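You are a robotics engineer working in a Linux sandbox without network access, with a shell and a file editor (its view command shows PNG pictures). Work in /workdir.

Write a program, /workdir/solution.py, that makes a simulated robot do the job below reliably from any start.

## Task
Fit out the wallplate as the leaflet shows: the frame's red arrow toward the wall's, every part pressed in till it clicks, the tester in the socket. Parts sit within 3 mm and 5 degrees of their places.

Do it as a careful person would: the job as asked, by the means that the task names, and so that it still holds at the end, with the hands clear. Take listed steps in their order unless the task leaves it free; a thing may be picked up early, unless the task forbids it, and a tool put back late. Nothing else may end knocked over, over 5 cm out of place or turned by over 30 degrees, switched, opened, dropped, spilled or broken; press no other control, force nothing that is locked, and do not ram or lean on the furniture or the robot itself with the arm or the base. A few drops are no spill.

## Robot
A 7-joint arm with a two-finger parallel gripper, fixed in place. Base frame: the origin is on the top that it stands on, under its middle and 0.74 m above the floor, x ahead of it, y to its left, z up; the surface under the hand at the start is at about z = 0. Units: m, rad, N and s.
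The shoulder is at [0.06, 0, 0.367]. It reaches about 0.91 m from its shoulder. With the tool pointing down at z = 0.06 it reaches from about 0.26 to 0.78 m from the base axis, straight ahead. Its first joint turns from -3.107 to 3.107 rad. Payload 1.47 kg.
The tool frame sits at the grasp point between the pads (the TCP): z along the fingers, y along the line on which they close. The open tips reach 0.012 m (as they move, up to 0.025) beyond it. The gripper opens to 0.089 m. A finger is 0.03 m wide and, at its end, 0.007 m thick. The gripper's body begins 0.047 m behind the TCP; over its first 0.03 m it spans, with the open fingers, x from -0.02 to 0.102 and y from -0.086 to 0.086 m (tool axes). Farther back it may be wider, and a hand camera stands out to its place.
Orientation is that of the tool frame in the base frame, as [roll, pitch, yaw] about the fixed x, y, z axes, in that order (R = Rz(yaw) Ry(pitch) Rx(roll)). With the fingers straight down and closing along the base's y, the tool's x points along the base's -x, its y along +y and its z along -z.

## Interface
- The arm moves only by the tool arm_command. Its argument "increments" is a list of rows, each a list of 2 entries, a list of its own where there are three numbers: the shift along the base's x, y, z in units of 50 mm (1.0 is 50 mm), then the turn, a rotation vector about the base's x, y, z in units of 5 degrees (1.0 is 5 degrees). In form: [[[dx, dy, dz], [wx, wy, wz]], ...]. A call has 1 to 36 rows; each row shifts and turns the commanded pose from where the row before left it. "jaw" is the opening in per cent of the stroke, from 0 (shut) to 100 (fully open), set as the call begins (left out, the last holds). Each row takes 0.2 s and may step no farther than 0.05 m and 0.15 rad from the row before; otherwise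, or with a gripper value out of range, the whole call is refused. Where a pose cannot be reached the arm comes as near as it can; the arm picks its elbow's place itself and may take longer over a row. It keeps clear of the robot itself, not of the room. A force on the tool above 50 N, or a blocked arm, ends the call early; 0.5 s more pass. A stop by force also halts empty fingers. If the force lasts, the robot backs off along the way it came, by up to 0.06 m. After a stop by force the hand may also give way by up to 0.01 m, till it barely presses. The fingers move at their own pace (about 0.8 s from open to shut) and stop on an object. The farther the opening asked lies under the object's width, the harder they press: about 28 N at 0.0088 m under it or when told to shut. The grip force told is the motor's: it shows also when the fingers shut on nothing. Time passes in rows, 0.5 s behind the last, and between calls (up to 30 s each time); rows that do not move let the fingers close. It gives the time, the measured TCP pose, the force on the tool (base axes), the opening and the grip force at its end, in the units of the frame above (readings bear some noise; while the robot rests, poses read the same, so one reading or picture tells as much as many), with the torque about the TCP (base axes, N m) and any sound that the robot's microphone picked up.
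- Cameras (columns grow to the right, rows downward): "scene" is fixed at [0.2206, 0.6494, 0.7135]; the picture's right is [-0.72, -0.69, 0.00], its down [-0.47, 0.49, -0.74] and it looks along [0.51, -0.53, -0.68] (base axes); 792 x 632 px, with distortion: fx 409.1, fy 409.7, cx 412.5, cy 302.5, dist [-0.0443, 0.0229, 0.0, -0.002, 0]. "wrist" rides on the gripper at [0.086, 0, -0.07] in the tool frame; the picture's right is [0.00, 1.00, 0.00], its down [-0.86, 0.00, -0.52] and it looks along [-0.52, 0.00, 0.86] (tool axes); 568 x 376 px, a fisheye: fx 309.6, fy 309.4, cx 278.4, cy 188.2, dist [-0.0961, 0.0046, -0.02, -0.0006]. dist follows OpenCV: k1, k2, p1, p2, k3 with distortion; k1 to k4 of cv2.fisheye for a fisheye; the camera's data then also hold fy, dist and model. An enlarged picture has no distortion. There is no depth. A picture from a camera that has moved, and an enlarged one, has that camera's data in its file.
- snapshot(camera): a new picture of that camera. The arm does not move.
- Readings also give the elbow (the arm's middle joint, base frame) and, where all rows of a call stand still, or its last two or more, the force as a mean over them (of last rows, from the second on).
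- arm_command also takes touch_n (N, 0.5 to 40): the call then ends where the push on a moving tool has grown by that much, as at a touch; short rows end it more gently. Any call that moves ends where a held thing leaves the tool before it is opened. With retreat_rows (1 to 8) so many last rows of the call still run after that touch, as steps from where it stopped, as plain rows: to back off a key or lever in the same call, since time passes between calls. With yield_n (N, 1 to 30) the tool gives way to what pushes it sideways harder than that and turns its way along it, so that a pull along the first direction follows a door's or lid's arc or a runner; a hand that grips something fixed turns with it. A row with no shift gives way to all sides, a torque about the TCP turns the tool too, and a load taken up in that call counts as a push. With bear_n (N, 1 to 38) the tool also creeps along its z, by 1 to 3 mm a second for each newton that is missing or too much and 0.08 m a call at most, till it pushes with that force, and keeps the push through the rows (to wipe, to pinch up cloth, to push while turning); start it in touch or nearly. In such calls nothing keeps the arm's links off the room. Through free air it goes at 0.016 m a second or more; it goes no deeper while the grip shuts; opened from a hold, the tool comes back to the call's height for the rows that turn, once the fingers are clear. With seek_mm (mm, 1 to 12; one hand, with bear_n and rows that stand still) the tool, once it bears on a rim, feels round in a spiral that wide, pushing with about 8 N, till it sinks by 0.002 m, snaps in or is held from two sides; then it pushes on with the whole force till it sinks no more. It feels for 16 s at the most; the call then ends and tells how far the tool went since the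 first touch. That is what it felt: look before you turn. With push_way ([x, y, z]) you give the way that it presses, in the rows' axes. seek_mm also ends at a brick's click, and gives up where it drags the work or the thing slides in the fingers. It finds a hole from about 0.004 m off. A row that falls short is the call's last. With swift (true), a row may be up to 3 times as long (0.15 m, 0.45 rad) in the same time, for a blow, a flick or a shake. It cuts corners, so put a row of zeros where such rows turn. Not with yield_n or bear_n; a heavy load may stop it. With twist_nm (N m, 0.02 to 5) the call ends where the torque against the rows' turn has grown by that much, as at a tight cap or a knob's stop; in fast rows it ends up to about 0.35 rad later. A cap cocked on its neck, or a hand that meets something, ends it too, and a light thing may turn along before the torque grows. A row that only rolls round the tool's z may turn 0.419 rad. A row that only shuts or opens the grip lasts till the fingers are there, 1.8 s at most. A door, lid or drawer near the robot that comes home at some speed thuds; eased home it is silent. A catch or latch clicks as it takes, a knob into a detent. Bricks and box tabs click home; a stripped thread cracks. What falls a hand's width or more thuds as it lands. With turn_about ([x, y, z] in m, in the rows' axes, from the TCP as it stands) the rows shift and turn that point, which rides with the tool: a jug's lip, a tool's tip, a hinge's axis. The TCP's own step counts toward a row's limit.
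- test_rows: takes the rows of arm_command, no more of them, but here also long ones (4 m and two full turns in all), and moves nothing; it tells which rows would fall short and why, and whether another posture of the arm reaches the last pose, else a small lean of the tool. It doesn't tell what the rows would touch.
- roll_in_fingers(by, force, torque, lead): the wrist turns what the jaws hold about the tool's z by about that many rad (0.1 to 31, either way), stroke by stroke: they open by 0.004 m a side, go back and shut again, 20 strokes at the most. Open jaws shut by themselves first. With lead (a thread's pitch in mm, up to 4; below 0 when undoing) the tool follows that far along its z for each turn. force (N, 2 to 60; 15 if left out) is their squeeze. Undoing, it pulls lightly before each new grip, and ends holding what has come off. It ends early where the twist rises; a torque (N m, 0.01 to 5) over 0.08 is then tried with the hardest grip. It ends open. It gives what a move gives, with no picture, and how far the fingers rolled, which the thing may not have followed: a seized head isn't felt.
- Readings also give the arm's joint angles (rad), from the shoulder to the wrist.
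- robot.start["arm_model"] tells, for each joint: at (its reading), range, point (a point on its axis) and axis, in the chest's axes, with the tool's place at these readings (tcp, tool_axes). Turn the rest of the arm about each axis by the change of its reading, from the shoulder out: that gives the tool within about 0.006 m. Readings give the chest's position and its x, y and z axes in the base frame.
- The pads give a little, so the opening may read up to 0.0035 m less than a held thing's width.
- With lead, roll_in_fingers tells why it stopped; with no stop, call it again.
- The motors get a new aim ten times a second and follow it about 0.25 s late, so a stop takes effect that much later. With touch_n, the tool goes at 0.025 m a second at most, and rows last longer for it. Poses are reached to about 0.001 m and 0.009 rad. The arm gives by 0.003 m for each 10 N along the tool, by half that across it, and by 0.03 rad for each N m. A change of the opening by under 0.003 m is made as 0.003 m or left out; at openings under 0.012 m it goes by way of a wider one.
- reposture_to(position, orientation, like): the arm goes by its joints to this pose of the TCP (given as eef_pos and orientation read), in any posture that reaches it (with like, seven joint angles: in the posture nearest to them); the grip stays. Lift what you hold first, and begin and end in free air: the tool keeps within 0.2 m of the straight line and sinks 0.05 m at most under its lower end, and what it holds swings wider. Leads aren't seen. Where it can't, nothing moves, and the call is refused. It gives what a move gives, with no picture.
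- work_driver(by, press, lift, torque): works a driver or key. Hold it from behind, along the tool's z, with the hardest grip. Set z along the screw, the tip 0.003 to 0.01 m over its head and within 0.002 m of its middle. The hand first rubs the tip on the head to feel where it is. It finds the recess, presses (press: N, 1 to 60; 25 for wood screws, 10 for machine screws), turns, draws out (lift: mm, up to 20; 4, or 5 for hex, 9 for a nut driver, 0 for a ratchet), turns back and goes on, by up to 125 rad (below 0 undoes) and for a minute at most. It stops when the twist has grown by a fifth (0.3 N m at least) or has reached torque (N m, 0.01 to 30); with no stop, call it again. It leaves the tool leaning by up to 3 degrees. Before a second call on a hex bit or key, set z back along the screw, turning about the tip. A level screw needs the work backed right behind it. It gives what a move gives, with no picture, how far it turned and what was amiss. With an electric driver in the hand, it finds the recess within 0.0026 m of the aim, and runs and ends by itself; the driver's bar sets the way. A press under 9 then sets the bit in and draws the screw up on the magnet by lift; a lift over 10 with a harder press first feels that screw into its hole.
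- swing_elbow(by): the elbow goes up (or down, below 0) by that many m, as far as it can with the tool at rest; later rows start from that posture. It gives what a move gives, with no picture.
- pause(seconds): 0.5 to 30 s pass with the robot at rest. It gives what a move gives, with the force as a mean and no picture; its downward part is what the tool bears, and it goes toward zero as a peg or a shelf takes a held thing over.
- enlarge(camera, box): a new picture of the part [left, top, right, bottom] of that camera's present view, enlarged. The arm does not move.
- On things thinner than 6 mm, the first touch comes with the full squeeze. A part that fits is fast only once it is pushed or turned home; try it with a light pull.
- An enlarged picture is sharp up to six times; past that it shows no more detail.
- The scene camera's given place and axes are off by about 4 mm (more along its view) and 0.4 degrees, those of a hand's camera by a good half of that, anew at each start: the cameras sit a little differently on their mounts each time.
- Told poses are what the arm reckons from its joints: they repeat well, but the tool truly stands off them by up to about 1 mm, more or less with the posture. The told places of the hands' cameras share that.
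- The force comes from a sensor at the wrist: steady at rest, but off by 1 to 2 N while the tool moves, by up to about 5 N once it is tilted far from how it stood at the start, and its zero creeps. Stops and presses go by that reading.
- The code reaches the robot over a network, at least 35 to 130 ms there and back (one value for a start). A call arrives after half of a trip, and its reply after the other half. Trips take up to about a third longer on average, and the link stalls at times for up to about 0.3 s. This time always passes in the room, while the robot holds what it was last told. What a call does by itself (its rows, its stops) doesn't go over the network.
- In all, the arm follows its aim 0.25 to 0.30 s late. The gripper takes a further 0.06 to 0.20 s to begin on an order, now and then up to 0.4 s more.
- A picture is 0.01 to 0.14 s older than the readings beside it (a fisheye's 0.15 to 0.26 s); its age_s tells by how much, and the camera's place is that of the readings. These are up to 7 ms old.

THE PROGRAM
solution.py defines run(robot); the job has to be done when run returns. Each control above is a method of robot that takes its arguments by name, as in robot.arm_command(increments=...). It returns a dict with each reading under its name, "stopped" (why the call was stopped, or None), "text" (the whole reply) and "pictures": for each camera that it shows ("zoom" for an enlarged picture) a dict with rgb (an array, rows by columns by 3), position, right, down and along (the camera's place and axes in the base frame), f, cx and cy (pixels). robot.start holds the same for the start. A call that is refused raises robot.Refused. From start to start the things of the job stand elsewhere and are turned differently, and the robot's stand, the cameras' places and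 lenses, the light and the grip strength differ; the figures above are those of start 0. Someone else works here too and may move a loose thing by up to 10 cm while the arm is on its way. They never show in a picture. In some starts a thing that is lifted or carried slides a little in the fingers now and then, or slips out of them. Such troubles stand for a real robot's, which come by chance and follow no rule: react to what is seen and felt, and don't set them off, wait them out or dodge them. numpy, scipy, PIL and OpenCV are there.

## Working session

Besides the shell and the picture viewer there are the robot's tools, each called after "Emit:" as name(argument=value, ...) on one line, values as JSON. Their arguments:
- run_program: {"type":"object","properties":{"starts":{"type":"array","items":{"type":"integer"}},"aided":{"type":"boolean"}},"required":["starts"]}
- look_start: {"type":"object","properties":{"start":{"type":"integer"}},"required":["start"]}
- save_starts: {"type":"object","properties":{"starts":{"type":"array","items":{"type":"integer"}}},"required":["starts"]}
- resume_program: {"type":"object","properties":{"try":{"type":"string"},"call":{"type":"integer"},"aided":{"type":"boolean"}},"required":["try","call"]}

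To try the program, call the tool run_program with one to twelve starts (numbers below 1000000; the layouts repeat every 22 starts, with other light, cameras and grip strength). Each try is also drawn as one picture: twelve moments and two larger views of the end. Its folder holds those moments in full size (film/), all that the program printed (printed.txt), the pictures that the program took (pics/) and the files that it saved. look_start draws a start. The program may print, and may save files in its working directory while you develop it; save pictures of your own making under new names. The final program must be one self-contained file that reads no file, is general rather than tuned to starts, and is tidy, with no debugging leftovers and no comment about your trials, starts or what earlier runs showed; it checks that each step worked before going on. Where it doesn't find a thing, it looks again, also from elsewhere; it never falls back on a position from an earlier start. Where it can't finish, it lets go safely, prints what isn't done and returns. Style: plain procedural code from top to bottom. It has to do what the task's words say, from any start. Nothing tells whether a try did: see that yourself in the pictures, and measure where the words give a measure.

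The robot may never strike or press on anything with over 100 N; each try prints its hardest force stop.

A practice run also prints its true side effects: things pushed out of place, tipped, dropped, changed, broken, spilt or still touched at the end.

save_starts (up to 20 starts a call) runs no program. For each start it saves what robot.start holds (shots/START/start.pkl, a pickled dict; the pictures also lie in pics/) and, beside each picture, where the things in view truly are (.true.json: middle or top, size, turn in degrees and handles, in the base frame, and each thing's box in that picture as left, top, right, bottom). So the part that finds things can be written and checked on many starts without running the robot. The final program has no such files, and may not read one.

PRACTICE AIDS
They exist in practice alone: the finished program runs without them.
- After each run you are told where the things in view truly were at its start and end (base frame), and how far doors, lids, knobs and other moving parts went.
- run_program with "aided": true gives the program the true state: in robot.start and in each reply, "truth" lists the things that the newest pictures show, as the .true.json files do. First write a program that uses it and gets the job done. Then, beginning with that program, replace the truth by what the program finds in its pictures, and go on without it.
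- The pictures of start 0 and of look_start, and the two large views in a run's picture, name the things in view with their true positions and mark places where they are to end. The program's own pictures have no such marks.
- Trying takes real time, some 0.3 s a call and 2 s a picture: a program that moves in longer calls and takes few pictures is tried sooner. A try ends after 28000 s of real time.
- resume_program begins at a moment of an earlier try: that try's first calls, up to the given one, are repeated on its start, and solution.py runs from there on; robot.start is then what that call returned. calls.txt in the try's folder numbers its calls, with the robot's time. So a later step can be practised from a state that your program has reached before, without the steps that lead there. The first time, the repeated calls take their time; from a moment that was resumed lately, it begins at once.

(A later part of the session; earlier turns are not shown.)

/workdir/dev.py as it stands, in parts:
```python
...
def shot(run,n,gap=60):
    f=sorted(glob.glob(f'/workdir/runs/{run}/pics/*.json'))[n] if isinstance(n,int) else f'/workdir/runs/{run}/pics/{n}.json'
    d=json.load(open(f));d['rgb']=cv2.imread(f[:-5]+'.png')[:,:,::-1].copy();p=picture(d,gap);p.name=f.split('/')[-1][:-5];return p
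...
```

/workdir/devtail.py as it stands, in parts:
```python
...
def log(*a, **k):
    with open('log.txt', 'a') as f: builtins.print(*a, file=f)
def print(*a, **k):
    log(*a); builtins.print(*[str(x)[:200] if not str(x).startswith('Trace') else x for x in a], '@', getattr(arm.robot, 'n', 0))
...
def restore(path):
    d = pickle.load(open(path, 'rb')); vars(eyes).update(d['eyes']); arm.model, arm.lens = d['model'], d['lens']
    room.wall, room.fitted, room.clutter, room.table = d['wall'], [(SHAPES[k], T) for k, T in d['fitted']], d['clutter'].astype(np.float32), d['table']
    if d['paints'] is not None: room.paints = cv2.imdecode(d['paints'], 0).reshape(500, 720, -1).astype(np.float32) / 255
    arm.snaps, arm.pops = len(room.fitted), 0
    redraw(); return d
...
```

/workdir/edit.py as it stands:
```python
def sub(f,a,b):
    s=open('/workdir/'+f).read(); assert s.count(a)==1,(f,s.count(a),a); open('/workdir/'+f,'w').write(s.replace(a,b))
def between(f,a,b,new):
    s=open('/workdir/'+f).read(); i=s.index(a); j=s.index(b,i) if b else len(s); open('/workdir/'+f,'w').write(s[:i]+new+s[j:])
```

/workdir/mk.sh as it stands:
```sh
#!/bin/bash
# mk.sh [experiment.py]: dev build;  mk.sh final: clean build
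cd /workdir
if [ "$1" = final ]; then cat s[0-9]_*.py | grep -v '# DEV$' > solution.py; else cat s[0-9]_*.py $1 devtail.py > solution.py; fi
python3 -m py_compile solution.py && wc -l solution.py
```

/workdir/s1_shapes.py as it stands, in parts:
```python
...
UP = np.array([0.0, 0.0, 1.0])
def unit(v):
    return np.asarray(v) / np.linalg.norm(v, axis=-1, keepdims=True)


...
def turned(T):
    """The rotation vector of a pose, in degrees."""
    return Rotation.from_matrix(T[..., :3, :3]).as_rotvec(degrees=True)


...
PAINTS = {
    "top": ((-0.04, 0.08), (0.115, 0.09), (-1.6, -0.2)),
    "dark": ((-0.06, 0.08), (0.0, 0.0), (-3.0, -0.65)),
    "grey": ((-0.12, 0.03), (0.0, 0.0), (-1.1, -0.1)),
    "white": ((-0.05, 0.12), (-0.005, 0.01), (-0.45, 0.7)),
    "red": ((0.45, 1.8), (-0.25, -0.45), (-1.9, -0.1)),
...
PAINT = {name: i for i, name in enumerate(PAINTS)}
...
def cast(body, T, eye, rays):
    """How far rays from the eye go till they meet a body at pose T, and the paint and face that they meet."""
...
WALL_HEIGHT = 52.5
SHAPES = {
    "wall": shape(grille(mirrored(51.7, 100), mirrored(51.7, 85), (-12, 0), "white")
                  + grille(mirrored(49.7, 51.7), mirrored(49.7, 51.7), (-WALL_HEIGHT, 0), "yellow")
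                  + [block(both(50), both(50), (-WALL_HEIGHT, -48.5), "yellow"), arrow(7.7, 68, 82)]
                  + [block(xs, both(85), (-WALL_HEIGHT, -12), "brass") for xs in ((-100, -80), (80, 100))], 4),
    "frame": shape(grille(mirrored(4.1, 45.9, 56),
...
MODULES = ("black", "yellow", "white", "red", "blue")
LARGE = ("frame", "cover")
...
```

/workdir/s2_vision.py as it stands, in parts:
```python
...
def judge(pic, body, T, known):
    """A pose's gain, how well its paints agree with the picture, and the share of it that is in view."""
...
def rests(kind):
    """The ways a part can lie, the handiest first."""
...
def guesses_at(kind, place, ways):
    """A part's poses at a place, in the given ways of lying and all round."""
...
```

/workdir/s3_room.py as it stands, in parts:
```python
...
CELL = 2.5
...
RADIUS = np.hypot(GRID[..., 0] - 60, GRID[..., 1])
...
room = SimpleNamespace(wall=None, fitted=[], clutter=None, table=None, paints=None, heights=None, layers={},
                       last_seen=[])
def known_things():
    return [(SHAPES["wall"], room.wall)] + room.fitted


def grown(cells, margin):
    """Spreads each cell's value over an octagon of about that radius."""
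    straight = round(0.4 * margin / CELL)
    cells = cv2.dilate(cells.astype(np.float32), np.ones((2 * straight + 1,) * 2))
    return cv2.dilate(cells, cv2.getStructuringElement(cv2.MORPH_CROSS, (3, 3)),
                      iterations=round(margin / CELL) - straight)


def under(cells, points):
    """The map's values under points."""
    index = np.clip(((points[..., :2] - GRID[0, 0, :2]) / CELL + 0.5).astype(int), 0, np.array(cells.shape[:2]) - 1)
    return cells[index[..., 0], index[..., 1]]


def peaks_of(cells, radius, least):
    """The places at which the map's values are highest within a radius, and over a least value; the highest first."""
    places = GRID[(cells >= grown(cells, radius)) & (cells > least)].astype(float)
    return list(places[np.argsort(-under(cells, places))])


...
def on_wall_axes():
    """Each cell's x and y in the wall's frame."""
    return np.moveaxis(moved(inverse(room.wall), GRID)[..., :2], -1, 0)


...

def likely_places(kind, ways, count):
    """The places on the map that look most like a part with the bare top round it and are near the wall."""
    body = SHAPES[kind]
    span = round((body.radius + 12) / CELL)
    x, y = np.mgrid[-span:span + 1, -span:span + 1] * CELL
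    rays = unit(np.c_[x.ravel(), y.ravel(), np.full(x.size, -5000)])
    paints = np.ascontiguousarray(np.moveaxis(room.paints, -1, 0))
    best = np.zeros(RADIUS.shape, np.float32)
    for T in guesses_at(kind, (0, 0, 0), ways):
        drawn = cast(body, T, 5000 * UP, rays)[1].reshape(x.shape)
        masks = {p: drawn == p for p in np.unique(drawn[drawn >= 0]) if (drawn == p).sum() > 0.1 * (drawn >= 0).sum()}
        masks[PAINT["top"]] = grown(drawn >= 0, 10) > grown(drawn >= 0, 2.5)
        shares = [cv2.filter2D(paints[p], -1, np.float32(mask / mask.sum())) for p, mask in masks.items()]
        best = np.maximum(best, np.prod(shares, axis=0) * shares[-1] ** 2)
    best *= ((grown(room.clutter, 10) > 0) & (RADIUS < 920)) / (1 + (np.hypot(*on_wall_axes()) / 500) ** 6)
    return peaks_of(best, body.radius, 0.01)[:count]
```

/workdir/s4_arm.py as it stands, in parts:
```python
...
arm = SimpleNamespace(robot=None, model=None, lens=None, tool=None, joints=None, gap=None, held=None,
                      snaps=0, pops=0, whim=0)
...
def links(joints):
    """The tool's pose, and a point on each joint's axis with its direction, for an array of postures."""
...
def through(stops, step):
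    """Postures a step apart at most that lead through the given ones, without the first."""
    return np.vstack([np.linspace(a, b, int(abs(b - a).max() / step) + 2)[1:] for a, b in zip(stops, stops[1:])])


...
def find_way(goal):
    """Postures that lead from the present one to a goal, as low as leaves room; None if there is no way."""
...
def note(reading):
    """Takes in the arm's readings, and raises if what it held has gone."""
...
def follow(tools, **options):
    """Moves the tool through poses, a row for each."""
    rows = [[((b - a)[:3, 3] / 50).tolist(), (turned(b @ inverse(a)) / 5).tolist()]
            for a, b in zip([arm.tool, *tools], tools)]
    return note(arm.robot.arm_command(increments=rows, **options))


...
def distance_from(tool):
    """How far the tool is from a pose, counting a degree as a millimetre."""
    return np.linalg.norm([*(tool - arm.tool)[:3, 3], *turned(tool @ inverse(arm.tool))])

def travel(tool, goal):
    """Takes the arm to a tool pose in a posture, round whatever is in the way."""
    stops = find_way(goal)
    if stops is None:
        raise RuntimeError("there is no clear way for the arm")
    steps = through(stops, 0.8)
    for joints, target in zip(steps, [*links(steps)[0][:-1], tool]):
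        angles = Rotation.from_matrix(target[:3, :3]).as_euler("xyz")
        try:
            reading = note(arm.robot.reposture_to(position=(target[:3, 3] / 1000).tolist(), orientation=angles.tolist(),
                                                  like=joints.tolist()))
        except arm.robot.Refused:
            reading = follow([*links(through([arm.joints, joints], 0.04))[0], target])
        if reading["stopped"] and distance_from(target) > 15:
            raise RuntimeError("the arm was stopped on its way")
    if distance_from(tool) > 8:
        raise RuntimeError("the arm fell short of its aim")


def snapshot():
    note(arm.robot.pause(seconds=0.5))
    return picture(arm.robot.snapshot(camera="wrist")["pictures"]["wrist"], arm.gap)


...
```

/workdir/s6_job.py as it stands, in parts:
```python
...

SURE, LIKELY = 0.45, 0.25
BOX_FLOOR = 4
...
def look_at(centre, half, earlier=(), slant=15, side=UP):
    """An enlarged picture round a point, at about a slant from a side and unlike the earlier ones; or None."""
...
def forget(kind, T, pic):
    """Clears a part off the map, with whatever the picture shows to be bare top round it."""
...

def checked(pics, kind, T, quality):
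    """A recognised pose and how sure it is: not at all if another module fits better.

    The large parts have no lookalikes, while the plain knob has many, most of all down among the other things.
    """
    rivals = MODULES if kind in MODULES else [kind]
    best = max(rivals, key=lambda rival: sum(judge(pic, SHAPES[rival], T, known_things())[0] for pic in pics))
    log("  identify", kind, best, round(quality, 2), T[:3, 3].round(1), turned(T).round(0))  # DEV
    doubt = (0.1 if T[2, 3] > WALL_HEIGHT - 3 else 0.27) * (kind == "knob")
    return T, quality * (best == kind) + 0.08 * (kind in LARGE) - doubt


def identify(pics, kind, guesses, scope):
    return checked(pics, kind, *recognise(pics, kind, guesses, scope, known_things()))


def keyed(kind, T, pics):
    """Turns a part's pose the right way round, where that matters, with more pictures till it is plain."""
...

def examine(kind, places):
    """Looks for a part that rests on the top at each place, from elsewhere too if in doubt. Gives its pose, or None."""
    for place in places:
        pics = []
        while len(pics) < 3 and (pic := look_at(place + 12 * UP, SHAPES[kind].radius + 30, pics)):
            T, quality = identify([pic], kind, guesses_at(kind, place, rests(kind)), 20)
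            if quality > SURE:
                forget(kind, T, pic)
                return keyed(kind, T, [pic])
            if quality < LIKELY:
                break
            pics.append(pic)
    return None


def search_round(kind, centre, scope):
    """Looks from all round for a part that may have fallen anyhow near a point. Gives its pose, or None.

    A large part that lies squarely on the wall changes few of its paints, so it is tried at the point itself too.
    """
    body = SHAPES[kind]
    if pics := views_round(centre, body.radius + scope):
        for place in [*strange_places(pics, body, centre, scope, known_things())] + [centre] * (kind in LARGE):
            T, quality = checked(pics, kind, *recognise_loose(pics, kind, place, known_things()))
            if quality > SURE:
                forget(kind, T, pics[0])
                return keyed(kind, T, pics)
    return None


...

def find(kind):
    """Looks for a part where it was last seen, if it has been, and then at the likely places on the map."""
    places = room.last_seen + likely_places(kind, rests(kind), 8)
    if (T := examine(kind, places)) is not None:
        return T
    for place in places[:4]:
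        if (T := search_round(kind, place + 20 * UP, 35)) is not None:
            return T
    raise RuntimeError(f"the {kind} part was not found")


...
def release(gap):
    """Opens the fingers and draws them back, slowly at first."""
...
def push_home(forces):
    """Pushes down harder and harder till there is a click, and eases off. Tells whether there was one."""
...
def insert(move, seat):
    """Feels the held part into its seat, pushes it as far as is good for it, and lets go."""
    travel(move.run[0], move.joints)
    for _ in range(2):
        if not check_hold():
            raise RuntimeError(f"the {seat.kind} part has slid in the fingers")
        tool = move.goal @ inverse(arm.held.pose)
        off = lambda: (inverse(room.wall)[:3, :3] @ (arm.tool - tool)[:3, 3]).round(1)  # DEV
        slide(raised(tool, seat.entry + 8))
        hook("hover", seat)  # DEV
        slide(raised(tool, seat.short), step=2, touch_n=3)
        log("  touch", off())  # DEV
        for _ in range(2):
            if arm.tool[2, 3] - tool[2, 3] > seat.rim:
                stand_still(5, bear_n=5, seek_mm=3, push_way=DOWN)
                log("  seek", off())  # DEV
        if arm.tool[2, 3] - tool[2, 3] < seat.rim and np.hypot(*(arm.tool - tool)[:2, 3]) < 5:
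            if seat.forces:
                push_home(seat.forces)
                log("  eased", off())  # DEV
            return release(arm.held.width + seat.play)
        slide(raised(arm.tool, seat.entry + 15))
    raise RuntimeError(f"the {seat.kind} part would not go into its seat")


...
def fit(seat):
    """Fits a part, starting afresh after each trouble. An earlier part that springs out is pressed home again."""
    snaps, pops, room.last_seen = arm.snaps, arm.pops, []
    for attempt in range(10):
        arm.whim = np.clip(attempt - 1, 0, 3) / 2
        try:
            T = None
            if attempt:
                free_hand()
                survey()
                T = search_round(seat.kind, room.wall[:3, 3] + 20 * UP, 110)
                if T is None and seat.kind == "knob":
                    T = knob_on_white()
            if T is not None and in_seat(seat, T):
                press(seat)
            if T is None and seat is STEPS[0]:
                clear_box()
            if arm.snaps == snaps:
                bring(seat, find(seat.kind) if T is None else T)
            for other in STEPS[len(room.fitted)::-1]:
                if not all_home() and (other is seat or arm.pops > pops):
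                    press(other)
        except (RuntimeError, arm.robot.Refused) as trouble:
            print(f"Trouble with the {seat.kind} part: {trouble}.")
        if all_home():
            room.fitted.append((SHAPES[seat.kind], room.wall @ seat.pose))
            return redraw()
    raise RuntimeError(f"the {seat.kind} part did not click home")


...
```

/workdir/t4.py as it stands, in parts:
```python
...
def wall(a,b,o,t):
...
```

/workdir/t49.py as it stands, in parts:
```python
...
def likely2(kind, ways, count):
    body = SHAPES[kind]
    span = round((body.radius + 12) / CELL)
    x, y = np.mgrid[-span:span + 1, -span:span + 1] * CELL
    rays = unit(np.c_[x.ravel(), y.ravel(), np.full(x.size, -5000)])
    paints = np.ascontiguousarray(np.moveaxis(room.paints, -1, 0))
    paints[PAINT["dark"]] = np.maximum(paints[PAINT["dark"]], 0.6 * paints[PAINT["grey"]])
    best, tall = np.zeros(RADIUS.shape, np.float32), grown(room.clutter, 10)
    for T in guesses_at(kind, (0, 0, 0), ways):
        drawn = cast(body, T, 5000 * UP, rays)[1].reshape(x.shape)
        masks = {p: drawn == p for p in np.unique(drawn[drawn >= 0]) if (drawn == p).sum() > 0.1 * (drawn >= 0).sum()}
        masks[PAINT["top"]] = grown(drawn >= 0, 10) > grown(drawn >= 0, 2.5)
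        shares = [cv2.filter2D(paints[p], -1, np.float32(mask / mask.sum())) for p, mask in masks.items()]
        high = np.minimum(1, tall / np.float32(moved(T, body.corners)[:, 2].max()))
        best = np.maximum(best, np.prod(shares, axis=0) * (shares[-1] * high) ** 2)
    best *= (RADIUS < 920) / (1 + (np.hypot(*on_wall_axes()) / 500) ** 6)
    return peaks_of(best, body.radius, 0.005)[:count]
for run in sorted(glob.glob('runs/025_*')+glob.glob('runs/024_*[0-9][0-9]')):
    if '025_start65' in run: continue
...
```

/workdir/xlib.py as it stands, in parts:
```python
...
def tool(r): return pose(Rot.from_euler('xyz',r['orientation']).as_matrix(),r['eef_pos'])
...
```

```bash
cd /workdir && for f in runs/02[145]*/log.txt; do grep -v "STOP\|REFUSED" $f | awk -v f=$f '/STEP 8/{on=1} /STEP 9/{on=0} on&&/move True/{s=$0} on&&/hold|touch|seek|push|eased|down/{s=s" |"$0} on&&/down/{if (s ~ /eased[^|]* 1[2-9]\.[0-9]* *\]/) {getline; print f, s, $0; s=""}}' ; done | tr -s ' ' | cut -c6-330; cat > t50.py <<'E'
exec(open('t49.py').read().split('for run in')[0].replace('return peaks_of(best, body.radius, 0.005)[:count]','return [(p[:2].tolist(),round(float(under(best,p)),3),float(under(tall,p))) for p in peaks_of(best, body.radius, 0.005)[:count]]'))
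restore('runs/025_start62/state5.pkl');print(likely2('white',rests('white'),12))
i,j=int((360+300)/CELL),int((220+900)/CELL);print(list(PAINTS));print(room.paints[i-6:i+7,j].round(1))
restore('runs/025_start63/state5.pkl');print(likely2('white',rests('white'),7))
E
python3 t50.py
```

```text
024_start0/log.txt move True 4.3 lean 55 35 gap 54 [460. 184. 56.] | hold 0.89 [-2.1 -0.3 1.6] [ 0.1 0.2 -0.1] | touch [-0.5 0.1 15.3] | push 8 [24.6 -5.1 57.1] 0 | eased [-0.5 -0.1 15.2] | down 15.3 push 20 [ 23.3 -20.4 73.7] 1
024_start43/log.txt move True 3.6 lean 45 45 gap 54 [ 183. -461. 55.] | hold 0.85 [-1.9 0.3 3.3] [-0.2 -1.5 0.4] | touch [ 0.7 -0.6 15.4] | push 8 [25. -2.9 55.4] 0 | eased [ 0.5 -0.4 14.6] | down 17.0 push 20 [ 22.1 -23.1 88. ] 0
024_start8/log.txt move True 3.8 lean 45 45 gap 54 [531. 183. 56.] | hold 0.84 [ 0.1 -0.2 0.4] [ 0.1 2. -0.1] | touch [-0.6 -0.2 14.8] | push 8 [24.5 -3. 52.5] 0 | eased [-0.3 0.1 13.2] | down 15.5 push 20 [ 21.2 -23.2 86.8] 0
025_start55/log.txt move True 3.7 lean 55 35 gap 54 [461. 113. 56.] | hold 0.88 [-1. 0.2 0.5] [-0. 0.7 0.2] | touch [ 0.4 -0.5 15.3] | push 8 [25.5 -5.6 55.6] 0 | eased [ 0.9 -0.1 13.2] | down 16.3 push 20 [ 24.3 -24.2 74.3] 1
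025_start58/log.txt move True 4.3 lean 45 45 gap 54 [496. 148. 56.] | hold 0.58 [ 0.5 -0.5 0.6] [-0. 5. 0.] | touch [-0.3 1.1 18.1] | seek [-1.5 0.6 17.2] | push 8 [23.7 -1.4 57.2] 0 | eased [-1.4 0. 17.7] | down 15.9 push 20 [ 21.8 -23. 88.9] 0
025_start58/log.txt move True 0.5 lean 15 7 gap 54 [496. 148. 56.] | hold 0.56 [-1.5 0.5 1.5] [-0.1 0.2 0.1] | touch [-0.3 -0.2 16.5] | push 8 [ 24.8 -30.5 69.2] 0 | eased [-0.6 -0.1 16.5] | down -0.7 push 20 [ 20.9 -24.3 36.3] 0
025_start58/log.txt move True 3.6 lean 55 35 gap 54 [496. 148. 56.] | hold 0.88 [-1.4 0.2 0.2] [0. 0.1 0. ] | touch [ 0.3 1.6 15.6] | push 8 [ 25.2 -41.7 56.9] 0 | eased [ 0.4 1.4 14.1] | down 15.3 push 20 [ 23.3 -19.8 74.3] 1
[([285.0, 72.5], 0.714, 50.0), ([132.5, 270.0], 0.667, 32.0), ([47.5, 232.5], 0.572, 50.0), ([327.5, -45.0], 0.436, 32.0), ([535.0, -290.0], 0.397, 32.0), ([377.5, -75.0], 0.373, 40.0), ([285.0, -17.5], 0.367, 40.0), ([57.5, -142.5], 0.346, 100.0), ([355.0, -110.0], 0.33, 50.0), ([265.0, -55.0], 0.311, 65.0), ([360.0, 220.0], 0.302, 65.0), ([310.0, 25.0], 0.269, 65.0)]
['top', 'dark', 'grey', 'white', 'red', 'orange', 'yellow', 'blue', 'brass']
[[0.1 0.6 0.8 0.5 0.  0.  0.  0.  0.6]
 [0.  0.7 0.9 0.5 0.  0.  0.  0.  0.5]
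 [0.  0.9 1.  0.5 0.  0.  0.  0.  0.3]
 [0.  0.9 1.  0.4 0.  0.  0.  0.  0.2]
 [0.  0.9 1.  0.4 0.  0.  0.  0.  0.2]
 [0.  0.9 1.  0.4 0.  0.  0.  0.  0.2]
 [0.  0.9 1.  0.4 0.  0.  0.  0.  0.2]
 [0.  0.6 0.9 0.6 0.  0.  0.  0.  0.2]
 [0.  0.4 0.9 0.6 0.  0.  0.  0.  0.2]
 [0.  0.4 0.7 0.6 0.  0.  0.  0.  0.2]
 [0.  0.2 0.5 0.8 0.  0.  0.  0.  0.1]
 [0.  0.2 0.6 0.9 0.  0.  0.  0.  0.2]
 [0.  0.1 0.5 1.  0.  0.  0.  0.  0.2]]
[([385.0, 280.0], 0.459, 32.0), ([197.5, -62.5], 0.425, 65.0), ([552.5, 0.0], 0.406, 65.0), ([467.5, -67.5], 0.391, 50.0), ([340.0, -75.0], 0.391, 50.0), ([577.5, -32.5], 0.352, 80.0), ([510.0, -32.5], 0.346, 40.0)]
```

```bash
cd /workdir && python3 - <<'E'
from edit import *
between('s3_room.py','def likely_places',None,'''def likely_places(kind, ways, count):
    """The places on the map that look most like a part with the bare top round it and are near the wall.

    Glare can make a dark face grey, and a likeness in one paint counts for less than one in several.
    """
    body = SHAPES[kind]
    span = round((body.radius + 12) / CELL)
    x, y = np.mgrid[-span:span + 1, -span:span + 1] * CELL
    rays = unit(np.c_[x.ravel(), y.ravel(), np.full(x.size, -5000)])
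    paints = np.ascontiguousarray(np.moveaxis(room.paints, -1, 0))
    paints[PAINT["dark"]] = np.maximum(paints[PAINT["dark"]], 0.6 * paints[PAINT["grey"]])
    best = np.zeros(RADIUS.shape, np.float32)
    for T in guesses_at(kind, (0, 0, 0), ways):
        drawn = cast(body, T, 5000 * UP, rays)[1].reshape(x.shape)
        masks = {p: drawn == p for p in np.unique(drawn[drawn >= 0]) if (drawn == p).sum() > 0.1 * (drawn >= 0).sum()}
        masks[PAINT["top"]] = grown(drawn >= 0, 10) > grown(drawn >= 0, 2.5)
        shares = [cv2.filter2D(paints[p], -1, np.float32(mask / mask.sum())) for p, mask in masks.items()]
        best = np.maximum(best, np.prod(shares, axis=0) * shares[-1] ** 2 * (1 if len(masks) > 2 else 0.5))
    best *= ((grown(room.clutter, 10) > 0) & (RADIUS < 920)) / (1 + (np.hypot(*on_wall_axes()) / 500) ** 6)
    return peaks_of(best, body.radius, 0.005)[:count]
''')
between('s6_job.py','def checked(pics','def identify(','''def checked(pics, kind, T, quality):
    """A recognised pose and how sure it is: not at all if another module fits better."""
    rivals = MODULES if kind in MODULES else [kind]
    best = max(rivals, key=lambda rival: sum(judge(pic, SHAPES[rival], T, known_things())[0] for pic in pics))
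    log("  identify", kind, best, round(quality, 2), T[:3, 3].round(1), turned(T).round(0), len(pics))  # DEV
    return T, quality * (best == kind)


def sure(kind, T, quality, views):
    """Whether a recognition will do. The knob has many lookalikes down on the top, and the large parts have none."""
    if kind == "knob":
        return quality > (0.55 if T[2, 3] > WALL_HEIGHT - 3 else 0.72 if views == 1 else 0.62)
    return quality > (0.62 if views == 1 else 0.35 if kind in LARGE else 0.43)


''')
between('s6_job.py','def examine(kind, places):','def search_round','''def examine(kind, places):
    """Looks for a part that rests on the top at each place, from elsewhere too if in doubt. Gives its pose, or None."""
    for place in places:
        pics = []
        while len(pics) < 3 and (pic := look_at(place + 12 * UP, SHAPES[kind].radius + 30, pics)):
            pics.append(pic)
            T, quality = identify(pics, kind, guesses_at(kind, place, rests(kind)), 20)
            if sure(kind, T, quality, len(pics)):
                forget(kind, T, pic)
                return keyed(kind, T, pics)
            if quality < LIKELY and (len(pics) > 1 or not arm.whim):
                break
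    return None


''')
sub('s6_job.py','''            if quality > SURE:
                forget(kind, T, pics[0])''','''            if sure(kind, T, quality, len(pics)):
                forget(kind, T, pics[0])''')
sub('s6_job.py','SURE, LIKELY = 0.45, 0.25','LIKELY = 0.25')
sub('s6_job.py','''    if quality < LIKELY:
        raise RuntimeError(f"the {kind} part is no longer''','''    if quality < 0.33:
        raise RuntimeError(f"the {kind} part is no longer''')
sub('s6_job.py','def find(kind):','def find(kind, count):')
sub('s6_job.py','and then at the likely places on the map','and then at so many likely places')
sub('s6_job.py','likely_places(kind, rests(kind), 8)','likely_places(kind, rests(kind), count)')
sub('s6_job.py','find(seat.kind) if','find(seat.kind, 6 + 2 * attempt) if')
sub('s6_job.py','''            if seat.forces:
                push_home(seat.forces)
                log("  eased", off())  # DEV
            return release(arm.held.width + seat.play)
''','''            if not seat.forces or push_home(seat.forces) or arm.tool[2, 3] - tool[2, 3] < seat.rim - 1:
                log("  eased", off())  # DEV
                return release(arm.held.width + seat.play)
''')
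between('s4_arm.py','def travel(tool, goal):','def snapshot','''def swing_to(tool, joints):
    """Takes the arm to a nearby posture by its joints or, where that is refused, by rows along the same way."""
    angles = Rotation.from_matrix(tool[:3, :3]).as_euler("xyz")
    try:
        reading = note(arm.robot.reposture_to(position=(tool[:3, 3] / 1000).tolist(), orientation=angles.tolist(),
                                              like=joints.tolist()))
    except arm.robot.Refused:
        reading = follow([*links(np.linspace(arm.joints, joints, 31)[1:])[0], tool])
    if reading["stopped"] and distance_from(tool) > 15:
        raise RuntimeError("the arm was stopped on its way")


def travel(tool, goal):
    """Takes the arm to a tool pose in a posture, round whatever is in the way. Plans anew if the arm strays."""
    for _ in range(4):
        stops = find_way(goal)
        if stops is None:
            raise RuntimeError("there is no clear way for the arm")
        steps = through(stops, 0.8)
        for joints, target in zip(steps, [*links(steps)[0][:-1], tool]):
            swing_to(target, joints)
            if abs(arm.joints - joints).max() > 0.5:
                log("  strayed", (arm.joints - joints).round(1))  # DEV
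                break
        if distance_from(tool) < 8:
            return
    raise RuntimeError("the arm fell short of its aim")


''')
E
grep -n "SURE" s*_*.py; sed -n '/^def fit/,/^def get_b/p' s6_job.py | head -8; grep -h "identify knob" runs/025*/log.txt | tr -s ' ' | cut -d' ' -f5 | tr '\n' ' '
```

```text
def fit(seat):
    """Fits a part, starting afresh after each trouble. An earlier part that springs out is pressed home again."""
    snaps, pops, room.last_seen = arm.snaps, arm.pops, []
    for attempt in range(10):
        arm.whim = np.clip(attempt - 1, 0, 3) / 2
        try:
            T = None
            if attempt:
0.84 0.91 0.91 0.9 0.92 0.84 0.91 0.91 0.82 0.88 0.88 
```

```bash
cd /workdir && cat > t51.py <<'E'
from dev import *
import itertools
run='025_start62';restore(f'runs/{run}/state5.pkl')
print([p[:2].tolist() for p in likely_places('white',rests('white'),8)])
for pair in (['548_zoom','554_zoom'],['538_zoom','548_zoom'],['538_zoom','554_zoom'],['538_zoom','548_zoom','554_zoom'],['548_zoom'],['554_zoom']):
    pics=[shot(run,n,88.8) for n in pair]
    identify(pics,'white',guesses_at('white',np.array([340,-110,0.]),rests('white')),20)
for pair in (['599_zoom'],['605_zoom'],['620_zoom'],['599_zoom','605_zoom'],['605_zoom','620_zoom']):
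    pics=[shot(run,n,88.8) for n in pair]
    identify(pics,'white',guesses_at('white',np.array([360,220,0.]),rests('white')),20)
restore('runs/025_start63/state5.pkl');print([p[:2].tolist() for p in likely_places('white',rests('white'),8)])
E
python3 t51.py; ./mk.sh
```

```text
[[137.5, 272.5], [285.0, 72.5], [47.5, 232.5], [107.5, 305.0], [360.0, 220.0], [62.5, -142.5], [327.5, -45.0], [535.0, -290.0]]
  identify white white 0.13 [ 331.1 -101.7   22. ] [  0.  -0. 149.] 2
  identify white white 0.09 [ 343.8 -104.5   22. ] [ -0.   0. 154.] 2
  identify white white 0.25 [ 341.3 -107.9   22. ] [ -0.   0. 149.] 2
  identify white white 0.16 [ 341.3 -107.9   22. ] [ -0.   0. 149.] 3
  identify white white 0.41 [ 317.9 -102.8   22. ] [ -0.  -0. 148.] 1
  identify white white 0.48 [ 341.4 -108.    22. ] [ -0.  -0. 149.] 1
  identify white white 0.38 [361.4 217.9  22. ] [-0. -0. 48.] 1
  identify white white 0.38 [357.8 216.1  22. ] [ 0.  0. 47.] 1
  identify white white 0.59 [364.4 215.4  11.8] [80. 35. 38.] 1
  identify white white 0.24 [359.  215.1  22. ] [-0. -0. 47.] 2
  identify white white 0.34 [364.6 215.   11.8] [80. 35. 38.] 2
[[340.0, -75.0], [200.0, -62.5], [385.0, 280.0], [552.5, 0.0], [467.5, -67.5], [577.5, -32.5], [510.0, -32.5], [525.0, 32.5]]
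1801 solution.py
```

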